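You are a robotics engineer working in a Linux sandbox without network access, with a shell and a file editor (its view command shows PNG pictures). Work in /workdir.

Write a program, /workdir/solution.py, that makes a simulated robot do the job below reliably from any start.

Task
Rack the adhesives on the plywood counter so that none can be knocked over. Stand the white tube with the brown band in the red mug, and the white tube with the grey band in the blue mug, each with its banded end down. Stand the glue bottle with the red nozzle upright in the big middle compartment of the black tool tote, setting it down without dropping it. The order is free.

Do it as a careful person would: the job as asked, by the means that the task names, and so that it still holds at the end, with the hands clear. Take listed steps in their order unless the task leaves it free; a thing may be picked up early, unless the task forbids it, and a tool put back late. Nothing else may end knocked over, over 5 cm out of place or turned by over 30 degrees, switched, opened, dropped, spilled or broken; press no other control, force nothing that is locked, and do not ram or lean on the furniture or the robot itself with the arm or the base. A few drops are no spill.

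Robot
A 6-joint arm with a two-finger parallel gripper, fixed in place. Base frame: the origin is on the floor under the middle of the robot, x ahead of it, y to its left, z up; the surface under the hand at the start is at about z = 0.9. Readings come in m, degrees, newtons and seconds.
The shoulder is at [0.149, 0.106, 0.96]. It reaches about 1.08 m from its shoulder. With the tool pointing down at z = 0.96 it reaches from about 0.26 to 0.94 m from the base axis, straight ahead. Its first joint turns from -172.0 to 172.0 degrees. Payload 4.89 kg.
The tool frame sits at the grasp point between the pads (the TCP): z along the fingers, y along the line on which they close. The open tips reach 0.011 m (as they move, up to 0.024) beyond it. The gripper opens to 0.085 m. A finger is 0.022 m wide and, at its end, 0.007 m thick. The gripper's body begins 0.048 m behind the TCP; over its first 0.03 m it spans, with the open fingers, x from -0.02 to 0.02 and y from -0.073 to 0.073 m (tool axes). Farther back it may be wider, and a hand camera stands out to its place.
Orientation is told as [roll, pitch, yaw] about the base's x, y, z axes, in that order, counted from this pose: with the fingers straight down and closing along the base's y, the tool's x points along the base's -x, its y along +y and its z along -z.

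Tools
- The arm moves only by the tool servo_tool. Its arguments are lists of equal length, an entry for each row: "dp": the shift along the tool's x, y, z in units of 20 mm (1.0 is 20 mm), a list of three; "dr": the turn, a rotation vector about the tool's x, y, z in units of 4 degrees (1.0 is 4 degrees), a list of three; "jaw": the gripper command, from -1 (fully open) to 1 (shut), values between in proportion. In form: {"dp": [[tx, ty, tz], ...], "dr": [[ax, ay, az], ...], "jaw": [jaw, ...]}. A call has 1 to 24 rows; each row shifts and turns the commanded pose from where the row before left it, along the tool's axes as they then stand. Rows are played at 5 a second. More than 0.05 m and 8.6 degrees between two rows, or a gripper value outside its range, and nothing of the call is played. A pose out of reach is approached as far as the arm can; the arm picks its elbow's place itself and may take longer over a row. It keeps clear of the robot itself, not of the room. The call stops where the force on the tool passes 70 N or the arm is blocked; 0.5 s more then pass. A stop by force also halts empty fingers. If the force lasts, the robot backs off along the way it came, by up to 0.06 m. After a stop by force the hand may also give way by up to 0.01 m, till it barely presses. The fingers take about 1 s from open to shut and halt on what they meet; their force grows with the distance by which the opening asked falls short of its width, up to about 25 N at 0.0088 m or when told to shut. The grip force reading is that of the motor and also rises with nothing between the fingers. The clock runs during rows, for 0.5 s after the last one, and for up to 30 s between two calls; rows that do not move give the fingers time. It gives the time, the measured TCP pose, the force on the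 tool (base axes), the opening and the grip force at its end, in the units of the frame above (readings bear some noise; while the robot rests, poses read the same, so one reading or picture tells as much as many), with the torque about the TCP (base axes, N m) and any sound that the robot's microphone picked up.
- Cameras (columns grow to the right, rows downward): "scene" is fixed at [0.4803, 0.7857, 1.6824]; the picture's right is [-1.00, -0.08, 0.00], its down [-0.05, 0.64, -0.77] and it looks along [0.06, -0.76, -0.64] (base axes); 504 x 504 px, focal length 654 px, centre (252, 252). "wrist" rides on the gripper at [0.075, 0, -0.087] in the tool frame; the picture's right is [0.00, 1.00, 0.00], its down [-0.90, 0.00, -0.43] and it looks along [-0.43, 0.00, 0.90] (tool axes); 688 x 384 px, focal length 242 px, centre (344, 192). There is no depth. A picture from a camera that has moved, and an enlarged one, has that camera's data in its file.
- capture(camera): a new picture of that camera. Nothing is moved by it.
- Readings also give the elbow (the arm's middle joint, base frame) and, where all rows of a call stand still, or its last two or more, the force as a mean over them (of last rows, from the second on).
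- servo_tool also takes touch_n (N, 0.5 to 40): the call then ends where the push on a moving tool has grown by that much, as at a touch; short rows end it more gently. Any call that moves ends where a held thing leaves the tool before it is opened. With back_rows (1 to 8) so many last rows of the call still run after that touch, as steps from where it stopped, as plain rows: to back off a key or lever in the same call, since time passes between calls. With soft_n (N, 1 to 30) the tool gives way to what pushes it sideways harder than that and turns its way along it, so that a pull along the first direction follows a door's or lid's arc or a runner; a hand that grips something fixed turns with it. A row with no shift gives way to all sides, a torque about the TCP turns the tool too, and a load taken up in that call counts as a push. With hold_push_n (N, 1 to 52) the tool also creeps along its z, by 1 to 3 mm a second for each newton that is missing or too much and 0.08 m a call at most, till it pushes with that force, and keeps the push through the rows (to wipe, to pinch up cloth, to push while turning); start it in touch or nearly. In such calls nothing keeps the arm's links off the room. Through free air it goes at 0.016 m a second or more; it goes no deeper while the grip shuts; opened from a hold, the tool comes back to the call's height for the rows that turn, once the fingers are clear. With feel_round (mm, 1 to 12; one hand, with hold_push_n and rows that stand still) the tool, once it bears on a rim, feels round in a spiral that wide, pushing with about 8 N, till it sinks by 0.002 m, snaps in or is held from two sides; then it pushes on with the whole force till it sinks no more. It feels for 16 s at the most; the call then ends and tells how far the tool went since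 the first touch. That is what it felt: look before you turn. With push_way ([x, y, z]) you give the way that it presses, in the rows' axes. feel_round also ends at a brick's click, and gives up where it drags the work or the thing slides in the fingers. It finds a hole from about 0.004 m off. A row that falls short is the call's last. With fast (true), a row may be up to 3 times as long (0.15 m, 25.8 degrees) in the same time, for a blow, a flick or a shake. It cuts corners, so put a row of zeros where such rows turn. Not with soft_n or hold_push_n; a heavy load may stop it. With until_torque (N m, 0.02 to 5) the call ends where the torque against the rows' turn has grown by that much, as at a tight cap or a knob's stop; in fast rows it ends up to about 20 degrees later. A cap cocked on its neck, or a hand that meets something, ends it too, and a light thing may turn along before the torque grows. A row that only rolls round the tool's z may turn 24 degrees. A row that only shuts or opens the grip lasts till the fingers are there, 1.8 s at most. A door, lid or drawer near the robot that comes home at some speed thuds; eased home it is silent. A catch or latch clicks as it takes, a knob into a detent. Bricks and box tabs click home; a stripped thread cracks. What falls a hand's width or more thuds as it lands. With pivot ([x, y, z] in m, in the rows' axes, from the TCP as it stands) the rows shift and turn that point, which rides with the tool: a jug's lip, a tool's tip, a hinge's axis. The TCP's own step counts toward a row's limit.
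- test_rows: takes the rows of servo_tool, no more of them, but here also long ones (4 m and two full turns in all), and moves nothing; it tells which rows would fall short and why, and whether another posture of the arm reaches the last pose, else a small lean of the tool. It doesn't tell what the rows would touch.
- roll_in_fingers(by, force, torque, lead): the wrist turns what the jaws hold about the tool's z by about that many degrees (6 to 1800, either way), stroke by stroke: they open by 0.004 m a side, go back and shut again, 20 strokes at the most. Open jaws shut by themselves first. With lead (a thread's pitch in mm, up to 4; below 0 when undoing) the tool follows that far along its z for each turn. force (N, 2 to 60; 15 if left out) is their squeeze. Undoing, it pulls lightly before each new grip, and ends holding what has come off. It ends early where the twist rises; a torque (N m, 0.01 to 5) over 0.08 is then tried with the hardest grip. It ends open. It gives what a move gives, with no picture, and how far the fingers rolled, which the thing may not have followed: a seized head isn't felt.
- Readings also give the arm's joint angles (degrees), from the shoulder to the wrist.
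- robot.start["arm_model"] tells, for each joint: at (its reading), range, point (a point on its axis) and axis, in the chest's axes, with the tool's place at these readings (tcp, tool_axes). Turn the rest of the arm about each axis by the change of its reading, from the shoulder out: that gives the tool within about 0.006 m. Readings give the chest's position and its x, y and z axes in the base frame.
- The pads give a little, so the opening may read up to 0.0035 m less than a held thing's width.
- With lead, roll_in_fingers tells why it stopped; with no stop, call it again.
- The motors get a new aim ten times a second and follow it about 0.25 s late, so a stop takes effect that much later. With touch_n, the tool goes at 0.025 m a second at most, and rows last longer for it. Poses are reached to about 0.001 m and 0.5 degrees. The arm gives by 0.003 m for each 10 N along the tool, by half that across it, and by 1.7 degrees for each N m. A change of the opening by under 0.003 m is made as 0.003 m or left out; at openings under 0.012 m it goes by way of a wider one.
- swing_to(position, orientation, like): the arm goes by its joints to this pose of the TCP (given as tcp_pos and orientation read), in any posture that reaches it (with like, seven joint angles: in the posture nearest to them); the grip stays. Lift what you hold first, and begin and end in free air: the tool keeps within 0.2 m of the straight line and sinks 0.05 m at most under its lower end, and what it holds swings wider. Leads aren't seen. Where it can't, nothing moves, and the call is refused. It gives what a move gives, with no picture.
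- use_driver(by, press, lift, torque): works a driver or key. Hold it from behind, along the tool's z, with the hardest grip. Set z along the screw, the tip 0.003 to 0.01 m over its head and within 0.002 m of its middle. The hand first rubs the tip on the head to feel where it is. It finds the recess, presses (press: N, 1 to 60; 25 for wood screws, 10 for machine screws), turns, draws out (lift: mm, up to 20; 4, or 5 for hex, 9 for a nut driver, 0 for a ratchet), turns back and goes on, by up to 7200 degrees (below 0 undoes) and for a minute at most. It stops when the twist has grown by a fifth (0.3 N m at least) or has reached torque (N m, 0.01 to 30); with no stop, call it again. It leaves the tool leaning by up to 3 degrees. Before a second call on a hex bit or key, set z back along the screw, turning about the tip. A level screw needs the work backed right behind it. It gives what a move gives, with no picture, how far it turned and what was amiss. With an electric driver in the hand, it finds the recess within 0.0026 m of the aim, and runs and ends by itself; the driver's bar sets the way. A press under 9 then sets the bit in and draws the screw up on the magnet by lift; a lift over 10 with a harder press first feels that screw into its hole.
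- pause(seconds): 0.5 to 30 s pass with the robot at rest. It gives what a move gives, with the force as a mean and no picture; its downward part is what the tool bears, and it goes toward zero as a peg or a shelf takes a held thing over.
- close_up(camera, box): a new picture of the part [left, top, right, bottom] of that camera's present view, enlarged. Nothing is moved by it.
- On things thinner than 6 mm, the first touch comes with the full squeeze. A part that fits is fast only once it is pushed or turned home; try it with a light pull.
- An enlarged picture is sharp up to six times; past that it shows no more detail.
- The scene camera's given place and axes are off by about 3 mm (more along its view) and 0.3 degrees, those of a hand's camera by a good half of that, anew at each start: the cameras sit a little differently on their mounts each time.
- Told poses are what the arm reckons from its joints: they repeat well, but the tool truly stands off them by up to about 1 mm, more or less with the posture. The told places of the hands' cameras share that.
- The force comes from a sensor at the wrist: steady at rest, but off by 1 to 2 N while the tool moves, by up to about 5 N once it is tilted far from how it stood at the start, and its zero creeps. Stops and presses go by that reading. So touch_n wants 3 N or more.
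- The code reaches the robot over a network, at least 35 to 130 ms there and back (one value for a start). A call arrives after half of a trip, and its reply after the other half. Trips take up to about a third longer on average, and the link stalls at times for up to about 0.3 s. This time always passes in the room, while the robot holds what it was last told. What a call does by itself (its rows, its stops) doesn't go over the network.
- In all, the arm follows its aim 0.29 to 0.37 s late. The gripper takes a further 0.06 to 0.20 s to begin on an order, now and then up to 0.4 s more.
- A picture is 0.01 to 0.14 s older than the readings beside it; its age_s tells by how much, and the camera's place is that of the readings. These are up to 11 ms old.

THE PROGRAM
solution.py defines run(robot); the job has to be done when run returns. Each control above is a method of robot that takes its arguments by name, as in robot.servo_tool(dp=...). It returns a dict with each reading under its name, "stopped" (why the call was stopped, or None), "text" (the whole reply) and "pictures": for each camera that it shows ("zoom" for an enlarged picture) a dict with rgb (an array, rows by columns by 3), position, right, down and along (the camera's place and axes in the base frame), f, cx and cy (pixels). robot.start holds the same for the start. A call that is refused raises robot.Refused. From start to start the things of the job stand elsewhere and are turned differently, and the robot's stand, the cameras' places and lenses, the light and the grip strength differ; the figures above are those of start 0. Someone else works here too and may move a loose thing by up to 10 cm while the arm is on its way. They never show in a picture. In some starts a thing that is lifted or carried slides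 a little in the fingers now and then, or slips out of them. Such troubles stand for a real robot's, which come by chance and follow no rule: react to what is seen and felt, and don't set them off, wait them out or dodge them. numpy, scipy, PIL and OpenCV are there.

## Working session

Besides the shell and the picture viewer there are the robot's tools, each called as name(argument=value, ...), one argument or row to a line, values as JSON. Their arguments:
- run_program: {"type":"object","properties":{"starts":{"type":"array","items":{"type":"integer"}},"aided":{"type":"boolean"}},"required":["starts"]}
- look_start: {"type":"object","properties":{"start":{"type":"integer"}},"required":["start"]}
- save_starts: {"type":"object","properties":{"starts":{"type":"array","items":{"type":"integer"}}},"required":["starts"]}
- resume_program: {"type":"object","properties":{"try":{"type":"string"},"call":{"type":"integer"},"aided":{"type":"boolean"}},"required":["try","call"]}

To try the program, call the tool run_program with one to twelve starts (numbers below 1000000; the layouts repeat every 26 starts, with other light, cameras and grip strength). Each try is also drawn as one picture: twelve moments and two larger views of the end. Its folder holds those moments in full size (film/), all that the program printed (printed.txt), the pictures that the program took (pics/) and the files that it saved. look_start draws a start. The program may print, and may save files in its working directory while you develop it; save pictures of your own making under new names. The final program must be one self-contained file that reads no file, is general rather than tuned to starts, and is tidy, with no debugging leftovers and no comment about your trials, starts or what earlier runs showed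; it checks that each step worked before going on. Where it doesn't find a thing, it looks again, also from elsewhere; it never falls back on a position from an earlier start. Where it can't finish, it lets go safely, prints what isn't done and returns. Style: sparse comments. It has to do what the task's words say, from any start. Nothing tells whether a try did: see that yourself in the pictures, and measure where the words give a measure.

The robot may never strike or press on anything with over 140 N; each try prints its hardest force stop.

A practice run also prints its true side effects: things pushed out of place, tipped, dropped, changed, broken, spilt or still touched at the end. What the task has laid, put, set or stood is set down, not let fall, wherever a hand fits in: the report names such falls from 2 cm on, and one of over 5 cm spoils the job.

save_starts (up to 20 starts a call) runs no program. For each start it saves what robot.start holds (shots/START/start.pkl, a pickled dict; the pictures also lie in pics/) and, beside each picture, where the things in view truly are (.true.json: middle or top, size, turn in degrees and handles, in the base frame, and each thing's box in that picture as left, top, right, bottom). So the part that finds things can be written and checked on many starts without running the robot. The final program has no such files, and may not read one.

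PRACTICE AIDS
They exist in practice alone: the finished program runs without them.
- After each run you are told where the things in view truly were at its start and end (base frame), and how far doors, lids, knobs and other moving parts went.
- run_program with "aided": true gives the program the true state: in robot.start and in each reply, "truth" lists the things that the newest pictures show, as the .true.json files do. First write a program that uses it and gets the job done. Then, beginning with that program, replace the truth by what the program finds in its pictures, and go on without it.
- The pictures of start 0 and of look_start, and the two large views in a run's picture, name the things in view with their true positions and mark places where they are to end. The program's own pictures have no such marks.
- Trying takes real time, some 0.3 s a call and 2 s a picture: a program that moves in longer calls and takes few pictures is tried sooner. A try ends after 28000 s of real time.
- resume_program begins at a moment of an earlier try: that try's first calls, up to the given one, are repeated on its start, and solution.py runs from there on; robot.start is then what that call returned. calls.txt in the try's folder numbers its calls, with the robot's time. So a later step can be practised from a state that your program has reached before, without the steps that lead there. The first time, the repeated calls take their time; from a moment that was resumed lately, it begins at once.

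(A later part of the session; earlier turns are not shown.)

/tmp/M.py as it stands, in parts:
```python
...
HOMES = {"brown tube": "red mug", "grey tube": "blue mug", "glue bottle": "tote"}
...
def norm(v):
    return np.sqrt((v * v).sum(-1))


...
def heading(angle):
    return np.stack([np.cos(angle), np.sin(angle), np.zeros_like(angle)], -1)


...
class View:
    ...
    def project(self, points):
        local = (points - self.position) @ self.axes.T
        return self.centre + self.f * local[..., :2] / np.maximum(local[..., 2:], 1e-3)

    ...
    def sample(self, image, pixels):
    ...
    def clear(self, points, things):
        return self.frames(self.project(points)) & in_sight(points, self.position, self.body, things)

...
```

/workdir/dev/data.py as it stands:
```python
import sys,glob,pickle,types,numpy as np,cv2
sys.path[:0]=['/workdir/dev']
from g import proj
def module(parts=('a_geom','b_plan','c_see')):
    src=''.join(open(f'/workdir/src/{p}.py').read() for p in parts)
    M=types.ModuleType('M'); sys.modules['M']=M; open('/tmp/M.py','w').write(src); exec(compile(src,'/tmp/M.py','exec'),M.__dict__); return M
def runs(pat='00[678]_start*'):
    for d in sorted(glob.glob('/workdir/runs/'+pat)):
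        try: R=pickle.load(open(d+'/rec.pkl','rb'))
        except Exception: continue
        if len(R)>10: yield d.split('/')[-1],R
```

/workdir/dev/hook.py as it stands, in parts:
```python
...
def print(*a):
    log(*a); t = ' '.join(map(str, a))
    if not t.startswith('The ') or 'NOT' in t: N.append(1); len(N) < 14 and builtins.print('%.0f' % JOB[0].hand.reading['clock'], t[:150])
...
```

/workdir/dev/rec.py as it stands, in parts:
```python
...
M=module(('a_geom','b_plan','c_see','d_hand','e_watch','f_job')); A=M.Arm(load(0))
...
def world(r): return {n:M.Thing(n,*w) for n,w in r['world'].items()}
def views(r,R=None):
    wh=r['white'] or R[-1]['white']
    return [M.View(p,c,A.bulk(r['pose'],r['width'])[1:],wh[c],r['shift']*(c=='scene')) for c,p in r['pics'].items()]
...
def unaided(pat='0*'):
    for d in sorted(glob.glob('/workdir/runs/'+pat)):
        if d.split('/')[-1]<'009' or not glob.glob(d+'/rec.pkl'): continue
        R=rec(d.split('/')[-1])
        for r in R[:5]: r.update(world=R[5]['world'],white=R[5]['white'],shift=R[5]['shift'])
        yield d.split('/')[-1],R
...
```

run_program(
  starts=[22,23,104,107,112,113,114,115,116,117,118,119],
)

```text
start 22: the program ran to its end; ended at 164 s after 98 calls; force stops 0; side effects: none; picture: runs/013_start22/film.png
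truly, at the start (base frame, m): panel bond cartridge middle [0.494, -0.388, 1.014], turned 98.0 degrees; mug middle [0.616, 0.114, 0.947], turned -123.0 degrees; silicone cartridge middle [0.56, -0.133, 1.014], turned -59.0 degrees; mug middle [0.726, -0.207, 0.947], turned -113.0 degrees; glue bottle middle [0.886, 0.024, 0.992], turned 7.0 degrees; tool tote top [0.705, 0.329, 0.908], turned 0.0 degrees
truly, at the end (base frame, m): panel bond cartridge middle [0.627, 0.131, 1.021], turned -168.0 degrees; mug middle [0.616, 0.114, 0.947], turned -123.0 degrees; silicone cartridge middle [0.733, -0.19, 1.021], turned -60.0 degrees; mug middle [0.726, -0.207, 0.947], turned -113.0 degrees; glue bottle middle [0.657, 0.33, 1.0], turned 6.0 degrees; tool tote top [0.705, 0.329, 0.908], turned 0.0 degrees
47 lookout blue mug

start 23: the program ran to its end; ended at 173 s after 99 calls; force stops 0; side effects: none; picture: runs/013_start23/film.png
truly, at the start (base frame, m): panel bond cartridge middle [0.687, -0.241, 1.014], turned 26.0 degrees; mug middle [0.579, -0.231, 0.947], turned 6.0 degrees; silicone cartridge middle [0.586, -0.372, 1.014], turned 9.0 degrees; mug middle [0.618, -0.031, 0.947], turned 69.0 degrees; glue bottle middle [0.732, 0.049, 0.992], turned -4.0 degrees; tool tote top [0.655, 0.279, 0.908], turned 0.0 degrees
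truly, at the end (base frame, m): panel bond cartridge middle [0.56, -0.234, 1.021], turned 23.0 degrees; mug middle [0.579, -0.231, 0.947], turned 6.0 degrees; silicone cartridge middle [0.616, -0.048, 1.021], turned 40.0 degrees; mug middle [0.618, -0.031, 0.947], turned 69.0 degrees; glue bottle middle [0.605, 0.276, 1.0], turned -18.0 degrees; tool tote top [0.655, 0.279, 0.908], turned 0.0 degrees
154 SLID grey tube [ 3.1683 -0.     -5.7086] lean 0.9

start 104: the program ran to its end; ended at 172 s after 100 calls; force stops 0; side effects: none; picture: runs/013_start104/film.png
truly, at the start (base frame, m): panel bond cartridge middle [0.514, -0.104, 1.014], turned 76.0 degrees; mug middle [0.341, -0.086, 0.947], turned -152.0 degrees; silicone cartridge middle [0.549, -0.207, 1.014], turned -28.0 degrees; mug middle [0.581, 0.153, 0.947], turned -51.0 degrees; glue bottle middle [0.763, -0.203, 0.992], turned -4.0 degrees; tool tote top [0.655, 0.379, 0.908], turned 0.0 degrees
truly, at the end (base frame, m): panel bond cartridge middle [0.357, -0.078, 1.021], turned 74.0 degrees; mug middle [0.341, -0.086, 0.947], turned -152.0 degrees; silicone cartridge middle [0.569, 0.167, 1.021], turned 23.0 degrees; mug middle [0.581, 0.153, 0.947], turned -51.0 degrees; glue bottle middle [0.602, 0.377, 1.0], turned 12.0 degrees; tool tote top [0.655, 0.379, 0.908], turned 0.0 degrees

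start 107: the program ran to its end; ended at 184 s after 100 calls; force stops 0; side effects: none; picture: runs/013_start107/film.png
truly, at the start (base frame, m): panel bond cartridge middle [0.694, -0.079, 1.014], turned -47.0 degrees; mug middle [0.362, -0.14, 0.947], turned 87.0 degrees; silicone cartridge middle [0.489, -0.18, 1.014], turned -45.0 degrees; mug middle [0.876, 0.075, 0.947], turned -25.0 degrees; glue bottle middle [1.124, 0.035, 0.992], turned -131.0 degrees; tool tote top [0.705, 0.329, 0.908], turned 0.0 degrees
truly, at the end (base frame, m): panel bond cartridge middle [0.361, -0.159, 1.021], turned -68.0 degrees; mug middle [0.362, -0.14, 0.947], turned 87.0 degrees; silicone cartridge middle [0.859, 0.083, 1.021], turned -6.0 degrees; mug middle [0.876, 0.075, 0.947], turned -25.0 degrees; glue bottle middle [0.656, 0.329, 1.0], turned -143.0 degrees; tool tote top [0.705, 0.329, 0.908], turned 0.0 degrees
truly, parts that move: first clamp jaw slides from 0 (shut) to 70 (open) mm: 0 at the start, 0 to 0 on the way, 0 at the end; first clamp pad slides from 0 (shut) to 12 (open) mm: 0 at the start, 0 to 0 on the way, 0 at the end; first clamp handle turns from 0 (shut) to 1080 (open) degrees: 0 at the start, 0 to 0 on the way, 0 at the end

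start 112: the program ran to its end; ended at 163 s after 98 calls; force stops 0; side effects: none; picture: runs/013_start112/film.png
truly, at the start (base frame, m): panel bond cartridge middle [0.494, -0.127, 1.014], turned -48.0 degrees; mug middle [0.518, 0.026, 0.947], turned -116.0 degrees; silicone cartridge middle [0.806, -0.271, 1.014], turned -89.0 degrees; mug middle [0.847, -0.114, 0.947], turned 114.0 degrees; glue bottle middle [1.005, 0.06, 0.992], turned -115.0 degrees; tool tote top [0.755, 0.329, 0.908], turned 0.0 degrees; nut driver middle [0.68, 0.219, 0.983], turned 0.0 degrees; nut driver middle [0.72, 0.219, 0.987], turned 0.0 degrees; nut driver middle [0.8, 0.219, 0.991], turned 0.0 degrees; tool tote middle [0.775, 0.329, 1.042], turned 0.0 degrees; nut driver middle [0.895, 0.219, 0.995], turned 0.0 degrees
truly, at the end (base frame, m): panel bond cartridge middle [0.525, 0.042, 1.021], turned -27.0 degrees; mug middle [0.518, 0.026, 0.947], turned -116.0 degrees; silicone cartridge middle [0.852, -0.13, 1.021], turned -79.0 degrees; mug middle [0.847, -0.114, 0.947], turned 114.0 degrees; glue bottle middle [0.707, 0.326, 1.0], turned -120.0 degrees; tool tote top [0.755, 0.329, 0.908], turned 0.0 degrees
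truly, parts that move: first clamp jaw slides from 0 (shut) to 70 (open) mm: 0 at the start, 0 to 0 on the way, 0 at the end; first clamp pad slides from 0 (shut) to 12 (open) mm: 0 at the start, 0 to 0 on the way, 0 at the end

start 113: the program ran to its end; ended at 186 s after 98 calls; force stops 0; side effects: none; picture: runs/013_start113/film.png
truly, at the start (base frame, m): panel bond cartridge middle [0.622, -0.336, 1.014], turned 2.0 degrees; mug middle [0.446, 0.237, 0.947], turned -170.0 degrees; silicone cartridge middle [0.754, 0.001, 1.014], turned -20.0 degrees; mug middle [0.886, -0.131, 0.947], turned -145.0 degrees; glue bottle middle [1.032, -0.115, 0.992], turned -109.0 degrees; nut driver middle [0.68, 0.269, 0.983], turned 0.0 degrees; nut driver middle [0.72, 0.269, 0.987], turned 0.0 degrees; nut driver middle [0.8, 0.269, 0.991], turned 0.0 degrees
truly, at the end (base frame, m): panel bond cartridge middle [0.464, 0.237, 1.021], turned 63.0 degrees; mug middle [0.446, 0.237, 0.947], turned -170.0 degrees; silicone cartridge middle [0.9, -0.122, 1.021], turned -28.0 degrees; mug middle [0.886, -0.131, 0.947], turned -145.0 degrees; glue bottle middle [0.709, 0.378, 1.0], turned -144.0 degrees

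start 114: the program ran to its end; ended at 163 s after 97 calls; force stops 0; side effects: none; picture: runs/013_start114/film.png
truly, at the start (base frame, m): panel bond cartridge middle [0.404, 0.046, 1.014], turned 10.0 degrees; mug middle [0.509, -0.138, 0.947], turned -14.0 degrees; silicone cartridge middle [0.769, -0.104, 1.014], turned 162.0 degrees; mug middle [0.726, 0.065, 0.947], turned -104.0 degrees; glue bottle middle [0.918, -0.131, 0.992], turned -145.0 degrees
truly, at the end (base frame, m): panel bond cartridge middle [0.494, -0.133, 1.021], turned -15.0 degrees; mug middle [0.509, -0.138, 0.947], turned -14.0 degrees; silicone cartridge middle [0.731, 0.082, 1.021], turned 177.0 degrees; mug middle [0.726, 0.065, 0.947], turned -104.0 degrees; glue bottle middle [0.709, 0.431, 1.0], turned -137.0 degrees

start 115: the program ran to its end; ended at 175 s after 103 calls; force stops 0; side effects: none; picture: runs/013_start115/film.png
truly, at the start (base frame, m): panel bond cartridge middle [0.389, -0.165, 1.014], turned -69.0 degrees; mug middle [0.354, 0.016, 0.947], turned -54.0 degrees; silicone cartridge middle [0.815, -0.194, 1.014], turned -154.0 degrees; mug middle [0.895, -0.074, 0.947], turned -16.0 degrees; glue bottle middle [0.717, -0.161, 0.992], turned -124.0 degrees
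truly, at the end (base frame, m): panel bond cartridge middle [0.343, 0.034, 1.021], turned -36.0 degrees; mug middle [0.354, 0.016, 0.947], turned -54.0 degrees; silicone cartridge middle [0.876, -0.07, 1.021], turned -144.0 degrees; mug middle [0.895, -0.074, 0.947], turned -16.0 degrees; glue bottle middle [0.606, 0.38, 1.0], turned -110.0 degrees

start 116: the program ran to its end; ended at 161 s after 96 calls; force stops 0; side effects: none; picture: runs/013_start116/film.png
truly, at the start (base frame, m): panel bond cartridge middle [0.526, -0.111, 1.014], turned 22.0 degrees; mug middle [0.624, 0.131, 0.947], turned 1.0 degrees; silicone cartridge middle [0.63, -0.28, 1.014], turned -78.0 degrees; mug middle [0.778, -0.067, 0.947], turned -4.0 degrees; glue bottle middle [0.947, -0.216, 0.992], turned 100.0 degrees; tool tote top [0.755, 0.379, 0.908], turned 0.0 degrees; nut driver middle [0.68, 0.269, 0.983], turned 0.0 degrees; nut driver middle [0.72, 0.269, 0.987], turned 0.0 degrees; tool tote middle [0.775, 0.379, 1.042], turned 0.0 degrees; nut driver middle [0.8, 0.269, 0.991], turned 0.0 degrees
truly, at the end (base frame, m): panel bond cartridge middle [0.607, 0.135, 1.021], turned 49.0 degrees; mug middle [0.624, 0.131, 0.947], turned 1.0 degrees; silicone cartridge middle [0.761, -0.065, 1.021], turned -57.0 degrees; mug middle [0.778, -0.067, 0.947], turned -4.0 degrees; glue bottle middle [0.708, 0.38, 1.0], turned 104.0 degrees; tool tote top [0.755, 0.379, 0.908], turned 0.0 degrees

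start 117: the program ran to its end; ended at 187 s after 106 calls; force stops 0; side effects: none; picture: runs/013_start117/film.png
truly, at the start (base frame, m): panel bond cartridge middle [0.154, -0.498, 1.014], turned -166.0 degrees; mug middle [0.528, -0.253, 0.947], turned 150.0 degrees; silicone cartridge middle [0.251, -0.339, 1.014], turned 27.0 degrees; mug middle [0.707, -0.501, 0.947], turned 6.0 degrees; glue bottle middle [0.753, -0.733, 0.992], turned -42.0 degrees; nut driver middle [0.671, -0.149, 0.983], turned -45.0 degrees
truly, at the end (base frame, m): panel bond cartridge middle [0.543, -0.261, 1.021], turned -75.0 degrees; mug middle [0.528, -0.253, 0.947], turned 150.0 degrees; silicone cartridge middle [0.687, -0.501, 1.021], turned 80.0 degrees; mug middle [0.707, -0.501, 0.947], turned 6.0 degrees; glue bottle middle [0.767, -0.091, 1.0], turned -40.0 degrees
154 lookout red mug

start 118: the program ran to its end; ended at 175 s after 103 calls; force stops 0; side effects: none; picture: runs/013_start118/film.png
truly, at the start (base frame, m): panel bond cartridge middle [0.665, -0.167, 1.014], turned 157.0 degrees; mug middle [0.577, 0.19, 0.947], turned -176.0 degrees; silicone cartridge middle [0.524, -0.05, 1.014], turned 60.0 degrees; mug middle [0.827, 0.241, 0.947], turned 80.0 degrees; glue bottle middle [1.007, -0.041, 0.992], turned 0.0 degrees; tool tote top [0.655, 0.479, 0.908], turned 0.0 degrees
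truly, at the end (base frame, m): panel bond cartridge middle [0.596, 0.189, 1.021], turned -169.0 degrees; mug middle [0.577, 0.19, 0.947], turned -176.0 degrees; silicone cartridge middle [0.824, 0.22, 1.021], turned 83.0 degrees; mug middle [0.827, 0.241, 0.947], turned 81.0 degrees; glue bottle middle [0.609, 0.477, 1.0], turned 4.0 degrees; tool tote top [0.655, 0.479, 0.908], turned 0.0 degrees

start 119: the program ran to its end; ended at 182 s after 99 calls; force stops 0; side effects: none; picture: runs/013_start119/film.png
truly, at the start (base frame, m): panel bond cartridge middle [0.478, -0.109, 1.014], turned -55.0 degrees; mug middle [0.422, 0.062, 0.947], turned 132.0 degrees; silicone cartridge middle [0.503, -0.262, 1.014], turned 58.0 degrees; mug middle [0.642, -0.006, 0.947], turned -5.0 degrees; glue bottle middle [0.977, -0.001, 0.992], turned 39.0 degrees; tool tote top [0.705, 0.379, 0.908], turned 0.0 degrees
truly, at the end (base frame, m): panel bond cartridge middle [0.435, 0.048, 1.021], turned -33.0 degrees; mug middle [0.422, 0.062, 0.947], turned 132.0 degrees; silicone cartridge middle [0.623, -0.003, 1.021], turned 87.0 degrees; mug middle [0.642, -0.006, 0.947], turned -5.0 degrees; glue bottle middle [0.663, 0.381, 1.0], turned 38.0 degrees; tool tote top [0.705, 0.379, 0.908], turned 0.0 degrees
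133 MOVED 0.009 glue bottle [ 0.9738 -0.0025  0.9   ]
```

```bash
cd /workdir/dev && cat > filled.py <<'EOF'
from rec import *
import collections
np.set_printoptions(precision=2,suppress=True,linewidth=200)
E=collections.defaultdict(list); tiles={0:[],1:[]}
for name,R in unaided('01[03]*'):
    for k,r in enumerate(R[:30]):
        W=world(r); v=None
        for tube in('brown tube','grey tube'):
            m=W.get(M.HOMES[tube])
            if m is None or (r['load'] and r['load'][0]==tube): continue
            rel=np.array(r['pics']['wrist']['position'])-m.foot-0.095*M.UP; el=np.degrees(np.arctan2(rel[2],M.norm(rel[:2])))
            if el<50: continue
            v=v or views(r,R)[0]
            o=[t for t in W.values() if t.name not in(tube,m.name)]
            pts=m.foot+0.095*M.UP+0.012*M.heading(np.arange(6)*1.05)
            if not v.clear(pts,o).all(): continue
            l=v.sample(v.rgb,v.project(pts)).mean(); ring=np.percentile(v.sample(v.rgb,v.project(m.foot+0.08*M.heading(np.arange(12)*.52))).mean(1),70)
            full=int(tube in r['racked']); E[int(el//10*10),full].append([l,l/ring])
            u=v.project(pts.mean(0))
            if el>65: tiles[full].append(cv2.resize(cv2.getRectSubPix((v.rgb*170).clip(0,255).astype(np.uint8),(110,110),tuple(u.tolist())),(130,130))[...,::-1])
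for k,v in sorted(E.items()): print(k,len(v),np.percentile(v,[0,5,50,95,100],axis=0).T.ravel())
rows=[np.hstack(tiles[f][o::len(tiles[f])//9][:9]) for f in(0,1) for o in (0,1)]
cv2.imwrite('a.png',np.vstack(rows))
EOF
python filled.py
```

```text
(50, 0) 61 [0.19 0.27 0.41 0.61 0.68 0.25 0.29 0.46 0.64 0.74]
(50, 1) 6 [0.77 0.78 0.85 0.97 0.97 1.   1.02 1.1  1.11 1.11]
(60, 0) 48 [0.18 0.21 0.3  0.45 0.52 0.2  0.25 0.33 0.48 0.52]
(60, 1) 21 [0.57 0.64 0.81 0.97 1.01 0.82 0.84 0.96 1.07 1.13]
(70, 0) 19 [0.17 0.19 0.22 0.24 0.25 0.19 0.21 0.23 0.27 0.27]
(70, 1) 26 [0.6  0.62 0.82 1.03 1.15 0.76 0.83 0.91 1.06 1.07]
(80, 0) 4 [0.15 0.16 0.21 0.22 0.22 0.16 0.17 0.22 0.23 0.23]
```

View /workdir/dev/a.png

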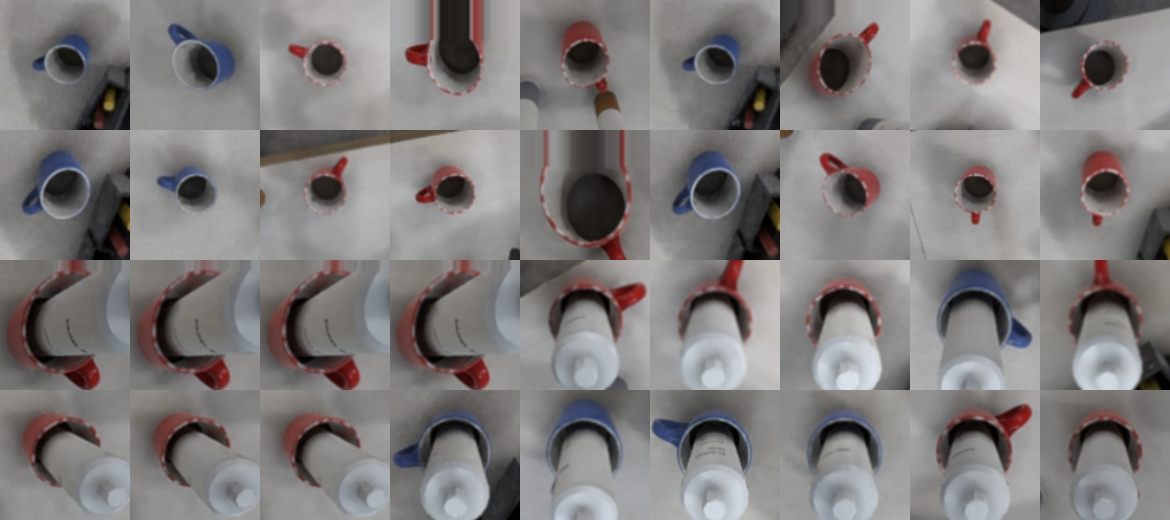

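```bash
cd /workdir; ls; cat build.sh; wc -l src/* dev/hook.py; cat src/a_geom.py src/b_plan.py
```

```text
__pycache__
build.sh
dev
pics
runs
shots
solution.py
src
start0
#!/bin/sh
cd /workdir
cat src/a_geom.py src/b_plan.py src/c_see.py src/d_hand.py src/e_watch.py src/f_job.py "$@" > solution.py
python -m py_compile solution.py && wc -l solution.py
  230 src/a_geom.py
  199 src/b_plan.py
  461 src/c_see.py
   80 src/d_hand.py
  142 src/e_watch.py
  269 src/f_job.py
   53 dev/hook.py
 1434 total
"""Stands two cartridges in their mugs and a glue bottle in the tool tote.

A hand pose is (x, y, z, yaw, tilt): the fingers close along a level line and
lean by tilt toward the direction yaw. Lengths are in m, angles in radians.
"""
import itertools
from dataclasses import dataclass, field, replace

import cv2
import numpy as np
from scipy.optimize import least_squares
from scipy.spatial.transform import Rotation

rad = np.radians
COUNTER = 0.9
UP = np.array([0.0, 0.0, 1.0])
OPEN = 0.085

# Round things as stacks of (from, to, radius) along their axis.
SHAPES = {
    "tube": [(0.0, 0.208, 0.024), (0.208, 0.228, 0.007)],
    "bottle": [(0.0, 0.125, 0.03), (0.125, 0.137, 0.022), (0.137, 0.165, 0.013), (0.165, 0.185, 0.007)],
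    "mug": [(0.0, 0.095, 0.039)],
}
KINDS = {"brown tube": "tube", "grey tube": "tube", "glue bottle": "bottle",
         "red mug": "mug", "blue mug": "mug", "tote": "tote"}
HOMES = {"brown tube": "red mug", "grey tube": "blue mug", "glue bottle": "tote"}
MUG_FLOOR, MUG_RIM, TOTE_FLOOR = 0.007, 0.095, 0.008

# The tote in its own frame, x from the low end to the handle's end.
TOTE_BOXES = np.array([
    [[-0.130, -0.091, 0], [-0.119, 0.091, 0.123]],
    [[0.160, -0.091, 0], [0.174, 0.091, 0.123]],
    [[-0.172, -0.062, 0], [-0.125, 0.062, 0.105]],
    [[-0.112, 0.085, 0], [0.160, 0.131, 0.105]],
    [[-0.112, -0.131, 0], [0.162, -0.085, 0.175]],
    [[0.065, -0.085, 0.235], [0.099, 0.085, 0.269]],
])
GABLE = np.array([[-0.132, 0], [0.174, 0], [0.174, 0.195], [0.115, 0.288], [0.038, 0.288], [-0.132, 0.128]])
GABLE_Y = (0.078, 0.092)

# The robot's own mast and the head on it: place and radius.
MAST = np.array([-0.05, -0.19]), 0.035
HEAD = np.array([-0.02, -0.14, 1.48]), 0.055


def norm(v):
    return np.sqrt((v * v).sum(-1))


def unit(v):
    return v / np.maximum(norm(v), 1e-9)[..., None]


def wrap(angle):
    return (angle + np.pi) % (2 * np.pi) - np.pi


def heading(angle):
    return np.stack([np.cos(angle), np.sin(angle), np.zeros_like(angle)], -1)


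def turn_z(angle):
    return Rotation.from_euler("z", angle).as_matrix()


def tool_axes(pose):
    cy, sy, ct, st = np.cos(pose[..., 3]), np.sin(pose[..., 3]), np.cos(pose[..., 4]), np.sin(pose[..., 4])
    x = np.stack([-ct * cy, -ct * sy, -st], -1)
    y = np.stack([-sy, cy, 0 * cy], -1)
    z = np.stack([st * cy, st * sy, -ct], -1)
    return np.stack([x, y, z], -1)


def shifted(pose, by):
    out = np.array(pose, float)
    out[..., :3] += by
    return out


def backed(pose, by):
    return shifted(pose, -by * tool_axes(pose)[..., 2])


def between(a, b, count):
    return a + (b - a) * np.linspace(0, 1, count).reshape((-1,) + (1,) * np.ndim(a))


@dataclass
class Thing:
    name: str
    foot: np.ndarray
    axis: np.ndarray = field(default_factory=UP.copy)
    yaw: float = None

    @property
    def kind(self):
        return KINDS[self.name]

    @property
    def upright(self):
        return self.axis[2] > 0.9

    def balls(self):
        """Centres and radii of balls that fill a round thing."""
        rows = [(h, r) for lo, hi, r in SHAPES[self.kind]
                for h in np.linspace(min(lo + r, (lo + hi) / 2), max(hi - r, (lo + hi) / 2), 1 + int((hi - lo) / r))]
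        heights, radii = np.array(rows).T
        return self.foot + heights[:, None] * self.axis, radii

    def distance(self, points):
        rel = points - self.foot
        if self.kind == "tote":
            return tote_distance(rel @ turn_z(self.yaw))
        along = rel @ self.axis
        across = np.sqrt(np.maximum((rel * rel).sum(-1) - along ** 2, 0))
        gaps = []
        for lo, hi, radius in SHAPES[self.kind]:
            a, b = across - radius, np.maximum(lo - along, along - hi)
            gaps.append(np.hypot(np.maximum(a, 0), np.maximum(b, 0)) + np.minimum(np.maximum(a, b), 0))
        if self.kind == "mug" and self.yaw is not None:
            gaps.append(norm(rel - 0.048 * heading(self.yaw) - 0.05 * UP) - 0.034)
        return np.min(gaps, 0)


def tote_distance(p):
    gaps = []
    for lo, hi in TOTE_BOXES:
        d = np.maximum(lo - p, p - hi)
        gaps.append(norm(np.maximum(d, 0)) + np.minimum(d.max(-1), 0))
    edges = unit(np.roll(GABLE, -1, 0) - GABLE)
    normals = np.stack([edges[:, 1], -edges[:, 0]], -1)
    a = (p[..., ::2] @ normals.T - (GABLE * normals).sum(-1)).max(-1)
    b = np.maximum(GABLE_Y[0] - abs(p[..., 1]), abs(p[..., 1]) - GABLE_Y[1])
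    gaps.append(np.hypot(np.maximum(a, 0), np.maximum(b, 0)) + np.minimum(np.maximum(a, b), 0))
    return np.min(gaps, 0)


def hand_balls(opening):
    """Balls (x, y, z, radius) in the tool frame that cover the gripper and its camera."""
    half = opening / 2
    side = [(x, half + 0.004, z, 0.007) for x in (-0.005, 0.005) for z in (0.011, -0.008)]
    side += [(0, half + 0.018, -0.038, 0.014), (0, half / 2 + 0.037, -0.063, 0.015), (0, 0.056, -0.087, 0.015),
             (0, 0.018, -0.072, 0.022), (0, 0.022, -0.097, 0.023)]
    middle = [(0, 0, z, 0.043) for z in (-0.135, -0.17, -0.205, -0.24, -0.275)]
    middle += [(-0.039, 0, -0.103, 0.022), (0.085, 0, -0.104, 0.021), (0.055, 0, -0.117, 0.013)]
    return np.array(side + [(x, -y, z, r) for x, y, z, r in side] + middle)


class Arm:
    """Closed-form posture and bulk of the arm, in the elbow-up posture it starts in."""

    def __init__(self, start):
        model = start["arm_model"]
        points = np.array(model["point"]) + start["chest position"]
        side = np.array(model["axis"][1])
        self.base = points[0]
        self.ranges = rad(np.array(model["range"])[[0, 1, 3, 4, 5, 6]])
        self.upper_side, self.fore_side, self.wrist_side = (points[[1, 3, 5]] - self.base) @ side
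        flat = points - np.outer((points - self.base) @ side, side)
        self.upper, self.fore = norm(flat[3] - flat[1]), norm(flat[4] - flat[3])
        to_tcp = np.array(model["tcp"]) + start["chest position"] - points[5]
        self.wrist = abs(to_tcp @ np.cross(model["axis"][6], side))
        self.hand = to_tcp @ np.array(model["axis"][6])

    def posture(self, poses):
        """Spare travel of the tightest joint, and the links' balls, for each pose."""
        axes = tool_axes(poses)
        x, z = axes[..., 0], axes[..., 2]
        centre = poses[..., :3] - self.hand * z - self.base
        radius = np.maximum(norm(centre[..., :2]), 1e-6)
        q1 = np.arctan2(centre[..., 1], centre[..., 0]) - np.arcsin(np.minimum(self.wrist_side / radius, 1))
        ahead, side = heading(q1), heading(q1 + np.pi / 2)
        link = unit(np.cross(z, side))
        wrist = centre - self.wrist * link
        r, h = (wrist * ahead).sum(-1), wrist[..., 2]
        bend = (r * r + h * h - self.upper ** 2 - self.fore ** 2) / (2 * self.upper * self.fore)
        q3 = np.arccos(np.clip(bend, -1, 1))
        q2 = np.arctan2(r, h) - np.arctan2(self.fore * np.sin(q3), self.upper + self.fore * np.cos(q3))
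        q4 = q2 + q3 + np.arctan2(link[..., 2], (link * ahead).sum(-1))
        q5 = np.arccos(np.clip((z * side).sum(-1), -1, 1))
        q6 = np.arctan2((np.cross(x, link) * z).sum(-1), -(link * x).sum(-1))
        q = np.stack([q1, q2, q3, q4, q5, q6], -1)
        spare = np.minimum(q - self.ranges[:, 0], self.ranges[:, 1] - q).min(-1) - rad(10)
        spare = np.min([spare, rad(60) - abs(q5 - np.pi / 2), q2 + rad(65), rad(95) - abs(q1),
                        5 * (radius - 0.19)], 0) - np.maximum(bend - 1, 0)

        elbow = self.upper * (ahead * np.sin(q2)[..., None] + UP * np.cos(q2)[..., None])
        tip = wrist - (self.wrist_side - self.fore_side) * side
        fore = elbow + self.fore_side * side
        balls = [(elbow * t + self.upper_side * side, 0.052) for t in np.linspace(0.25, 0.87, 6)]
        balls += [(elbow + s * side, 0.064) for s in (0.0, 0.05, 0.1, 0.15)]
        balls += [(fore + (tip - fore) * t, 0.044) for t in np.linspace(0.15, 1, 9)]
        balls += [(tip + s * side, 0.044) for s in (-0.025, 0.04, 0.08)]
        balls += [(wrist + s * link, 0.044) for s in (-0.025, 0.015, 0.055)]
        return spare, np.stack([c for c, _ in balls], -2) + self.base, np.array([r for _, r in balls])

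    def bulk(self, poses, opening):
        spare, centres, radii = self.posture(poses)
        hand = hand_balls(opening)
        placed = poses[..., None, :3] + hand[:, :3] @ np.swapaxes(tool_axes(poses), -1, -2)
        return spare, np.concatenate([centres, placed], -2), np.concatenate([radii, hand[:, 3]])

    def clearance(self, poses, things, opening=OPEN, load=None, ignore=()):
        """Least gap of arm, hand and load to the things; negative out of reach.

        The load is a thing in the tool frame; it may touch what ignore names.
        """
        spare, centres, radii = self.bulk(poses, opening)
        gap = (centres[..., 2] - radii - COUNTER).min(-1) + 0.01
        for place, radius in (MAST, HEAD):
            gap = np.minimum(gap, (norm(centres[..., :len(place)] - place) - radii).min(-1) - radius)
        links = len(radii) - len(hand_balls(opening))
        own = centres[..., :links - 9, :]
        for k in (links, -2, -4):
            gap = np.minimum(gap, (norm(own - centres[..., k, None, :]) - radii[:links - 9] - radii[k]).min(-1))
        for thing in things:
            gap = np.minimum(gap, (thing.distance(centres) - radii).min(-1))
        if load is not None:
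            local, sizes = load.balls()
            local = np.vstack([local, load.foot + 0.012 * load.axis])
            sizes = np.append(sizes, sizes[0])
            held = poses[..., None, :3] + local @ np.swapaxes(tool_axes(poses), -1, -2)
            gap = np.minimum(gap, (norm(held[..., :2] - self.base[:2]) - 0.17).min(-1))
            for thing in things:
                if thing.name not in ignore:
                    gap = np.minimum(gap, (thing.distance(held) - sizes).min(-1))
            if "counter" not in ignore:
                gap = np.minimum(gap, (held[..., 2] - sizes - COUNTER).min(-1) + 0.015)
        return np.where(spare < 0, np.minimum(gap, spare * 0.1 - 0.001), gap)


ROOMY = 0.035
BACK_OFF = 0.12
TOTE_OPENING = 0.074


@dataclass
class Leg:
    """A pose at which to take or leave a thing, with the pose in free air that goes with it."""
    pose: np.ndarray
    clear: np.ndarray
    gap: float
    cost: float


def load_for(name, lean, height):
    """A thing in the tool frame, gripped at this height; it stands upright at tilt = lean."""
    axis = np.array([-np.sin(lean), 0, -np.cos(lean)])
    return Thing(name, np.array([0, 0, 0.003]) - height * axis, axis)


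def lean_of(load):
    return np.arctan2(-load.axis[0], -load.axis[2])


def grips(thing):
    """The ways to hold a thing, each with a cost."""
    if not thing.upright:
        height = 0.135 if thing.kind == "tube" else 0.09
        return [(load_for(thing.name, rad(s * a), height), 0.002 * a + 0.1 * (s < 0))
                for a in (58, 65, 75, 90) for s in (1, -1)]
    if thing.kind == "tube":
        return [(load_for(thing.name, rad(a), 0.182), 0.004 * a) for a in (0, 10, 20, 30, 40, 50, 60)]
    return [(load_for(thing.name, rad(a), 0.102), 0.004 * (a - 37)) for a in (37, 45, 52, 58, 64, 70)]


def poses_for(load, foot, yaws, tilt):
    poses = np.zeros((len(yaws), 5))
    poses[:, 3], poses[:, 4] = yaws, tilt
    poses[:, :3] = foot - tool_axes(poses) @ load.foot
    return poses


def carried(load, pose):
    axes = tool_axes(pose)
    return Thing(load.name, pose[:3] + axes @ load.foot, axes @ load.axis)


def gap_cost(gap):
    return 2 * (np.maximum(ROOMY - gap, 0) / ROOMY) ** 2 + np.where(gap < 0.004, 50 - 100 * gap, 0)


class Planner:
    def __init__(self, arm):
        self.arm = arm
        self.random = np.random.default_rng(0)

    def bearing(self, point):
        return np.arctan2(point[1] - self.arm.base[1], point[0] - self.arm.base[0])

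    def best(self, poses, clear, gap, extra):
        strain = np.maximum(rad(15) - self.arm.posture(np.stack([poses, clear]))[0].min(0), 0)
        cost = gap_cost(gap) + strain + extra
        k = np.argmin(cost)
        return Leg(poses[k], clear[k], gap[k], cost[k])

    def take(self, thing, load, world, near=None):
        """The best way to come at a thing for this grip and lift it."""
        others = [t for t in world.values() if t.name != thing.name]
        lean, bearing = lean_of(load), self.bearing(thing.foot)
        if thing.upright:
            yaws, tilt = bearing + rad(np.arange(-120, 121, 10)), lean
            if near is not None:
                yaws = np.append(yaws, near)
        else:
            yaw = np.arctan2(thing.axis[1], thing.axis[0]) + np.pi * (lean < 0)
            yaws, tilt = np.array([bearing + wrap(yaw - bearing)]), lean - np.sign(lean) * np.pi / 2
        poses = poses_for(load, thing.foot, yaws, tilt)
        lifted = shifted(poses, 0.025 * UP - 0.008 * heading(bearing))
        gap = self.arm.clearance(between(poses, backed(poses, BACK_OFF), 5), others).min(0)
        gap = np.minimum(gap, self.arm.clearance(lifted, others, 0.06))
        extra = 0.25 * (yaws - bearing) ** 2
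        if near is not None:
            extra = extra + 0.3 * (abs(yaws - near) > 0.02)
        return self.best(poses, lifted, gap, extra)

    def leave(self, load, spots, yaws, rise, world, ignore, opening=OPEN, tilt=None, extra=0):
        """The best way to lower a load by rise onto one of the spots and withdraw."""
        others = [t for t in world.values() if t.name != load.name]
        tilt = lean_of(load) if tilt is None else tilt
        poses = poses_for(load, spots, yaws, tilt)
        above = shifted(poses, rise * UP)
        width = 2 * SHAPES[load.kind][0][2]
        gap = self.arm.clearance(between(poses, above, 6), others, width, load, ignore + ("counter",)).min(0)
        gap = np.minimum(gap, self.arm.clearance(between(poses, backed(poses, BACK_OFF), 5), others, opening).min(0))
        return self.best(poses, above, gap, extra)

    def to_home(self, load, world, near=None):
        home = world[HOMES[load.name]]
        bearing = self.bearing(home.foot)
        if home.kind == "mug":
            yaws = bearing + rad(np.arange(-120, 121, 10))
            extra = 0.25 * (yaws - bearing) ** 2
            if near is not None:
                yaws, extra = np.append(yaws, near), np.append(extra, 0.25 * (near - bearing) ** 2 - 0.3)
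            return self.leave(load, home.foot + MUG_FLOOR * UP, yaws, 0.11, world, (home.name,), extra=extra)
        along, turn = np.array(list(itertools.product(np.arange(-0.07, 0.011, 0.01), rad([0, -8, 8, 180])))).T
        spots = home.foot + along[:, None] * heading(home.yaw) + TOTE_FLOOR * UP
        yaws = bearing + wrap(home.yaw + turn - bearing)
        leg = self.leave(load, spots, yaws, 0.145, world, (), TOTE_OPENING, extra=2 * abs(along + 0.055))
        leg.cost -= min(gap_cost(leg.gap), gap_cost(0.012))
        return leg

    def to_counter(self, load, world, spots, lying=False):
        """The best way to leave a load on free counter, to take it again with another grip."""
        turns = rad([0] if lying else [0, -30, 30, -60, 60, 150, -150])
        spots, turns = np.repeat(spots, len(turns), 0), np.tile(turns, len(spots))
        bearings = self.bearing(spots.T)
        extra = 0.25 * turns ** 2 + 3 * abs(norm(spots[:, :2] - self.arm.base[:2]) - 0.68) + 0.5 * abs(bearings)
        if not lying:
            return self.leave(load, spots, bearings + turns, 0.04, world, (), extra=extra)
        lean = lean_of(load)
        yaws = bearings + rad(100) * (lean < 0)
        feet = spots + SHAPES[load.kind][0][2] * UP - 0.1 * np.sign(lean) * heading(yaws)
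        return self.leave(load, feet, yaws, 0.04, world, (), tilt=lean - np.sign(lean) * np.pi / 2, extra=extra)

    def move_for(self, name, world):
        """Cost, grip and way in for one thing, and whether that grip gets it home."""
        thing = world[name]
        options, again = [], None
        for load, cost in grips(thing):
            take = self.take(thing, load, world)
            options.append((cost + take.cost + self.to_home(load, world).cost, load, take, True))
            if take.cost < 50:
                if again is None:
                    upright = Thing(name, thing.foot)
                    again = min(c + self.to_home(other, world).cost for other, c in grips(upright))
                options.append((cost + take.cost + again + 1.2 + (abs(lean_of(load)) > rad(70)), load, take, False))
        return min(options, key=lambda option: option[0])

    def homed(self, name, world):
        home = world[HOMES[name]]
        offset = -0.055 * heading(home.yaw) if home.kind == "tote" else 0
        return Thing(name, home.foot + offset + MUG_FLOOR * UP)

    def order(self, names, world):
        """The order in which the things are least in each other's way."""
        costs = {}

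        def cost(done, name):
            if (done, name) not in costs:
                then = {**world, **{n: self.homed(n, world) for n in done}}
                costs[done, name] = self.move_for(name, then)[0]
            return costs[done, name]

        def total(order):
            return sum(cost(frozenset(order[:k]), name) * (1 - 0.01 * k) for k, name in enumerate(order))

        best = min(itertools.permutations(names), key=total)
        return best, total(best)

    def route(self, start, goal, things, opening=OPEN, load=None):
        """Waypoints from start to goal that keep clear of the things, or None."""
        def judge(paths):
            stretches = [between(paths[:, k], paths[:, k + 1], 13) for k in range(paths.shape[1] - 1)]
            poses = np.concatenate(stretches)
            steps = norm(np.diff(poses, axis=0) * [1, 1, 1, 0.15, 0.15])
            gaps = self.arm.clearance(poses, things, opening, load)
            tight = np.maximum(0.06 - gaps, 0) ** 2
            if load is not None:
                foot = poses[..., 2] + tool_axes(poses)[..., 2, :] @ load.foot
                tight += 0.1 * np.maximum(COUNTER + 0.09 - foot, 0) ** 2
            return steps.sum(0) + 5000 * (steps * (tight[1:] + tight[:-1]) / 2).sum(0) + 10 * (gaps.min(0) < least)

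        least = min(0.015, self.arm.clearance(np.stack([start, goal]), things, opening, load).min() - 0.003)
        spread = np.array([0.1, 0.1, 0.06, 0.3, 0.2 * (load is None)])
        inward = [np.append(-heading(self.bearing(p)), [0, 0]) for p in (start, goal)]
        paths = [between(start, goal, 4)]
        for top, pull in itertools.product(max(start[2], goal[2]) + np.array([0, 0.05, 0.12, 0.2]), (0, 0.06, 0.15)):
            vias = [np.r_[p[:2], top, p[3:]] + pull * way for p, way in zip((start, goal), inward)]
            paths.append([start, *vias, goal])
        paths = np.array(paths)
        costs = judge(paths)
        for attempt in range(16):
            if attempt >= 4 and costs.min() < 10:
                break
            fresh = paths[self.random.choice(np.argsort(costs)[:4], 24)]
            scale = self.random.uniform(0.15, 1.0 + 0.1 * attempt, (24, 2, 1))
            fresh[:, 1:3] += self.random.normal(size=(24, 2, 5)) * spread * scale
            paths, costs = np.concatenate([paths, fresh]), np.concatenate([costs, judge(fresh)])
        best = paths[np.argmin(costs)]
        simpler = [best[[0, 3]], best[[0, 1, 3]], best[[0, 2, 3]], best]
        ranks = [judge(np.array([self.subdivided(path)]))[0] + 0.04 * len(path) for path in simpler]
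        return simpler[np.argmin(ranks)][1:] if min(ranks) < 10 else None

    @staticmethod
    def subdivided(path):
        return np.concatenate([between(a, b, 4)[:3] for a, b in zip(path, path[1:])] + [path[-1:]])
```

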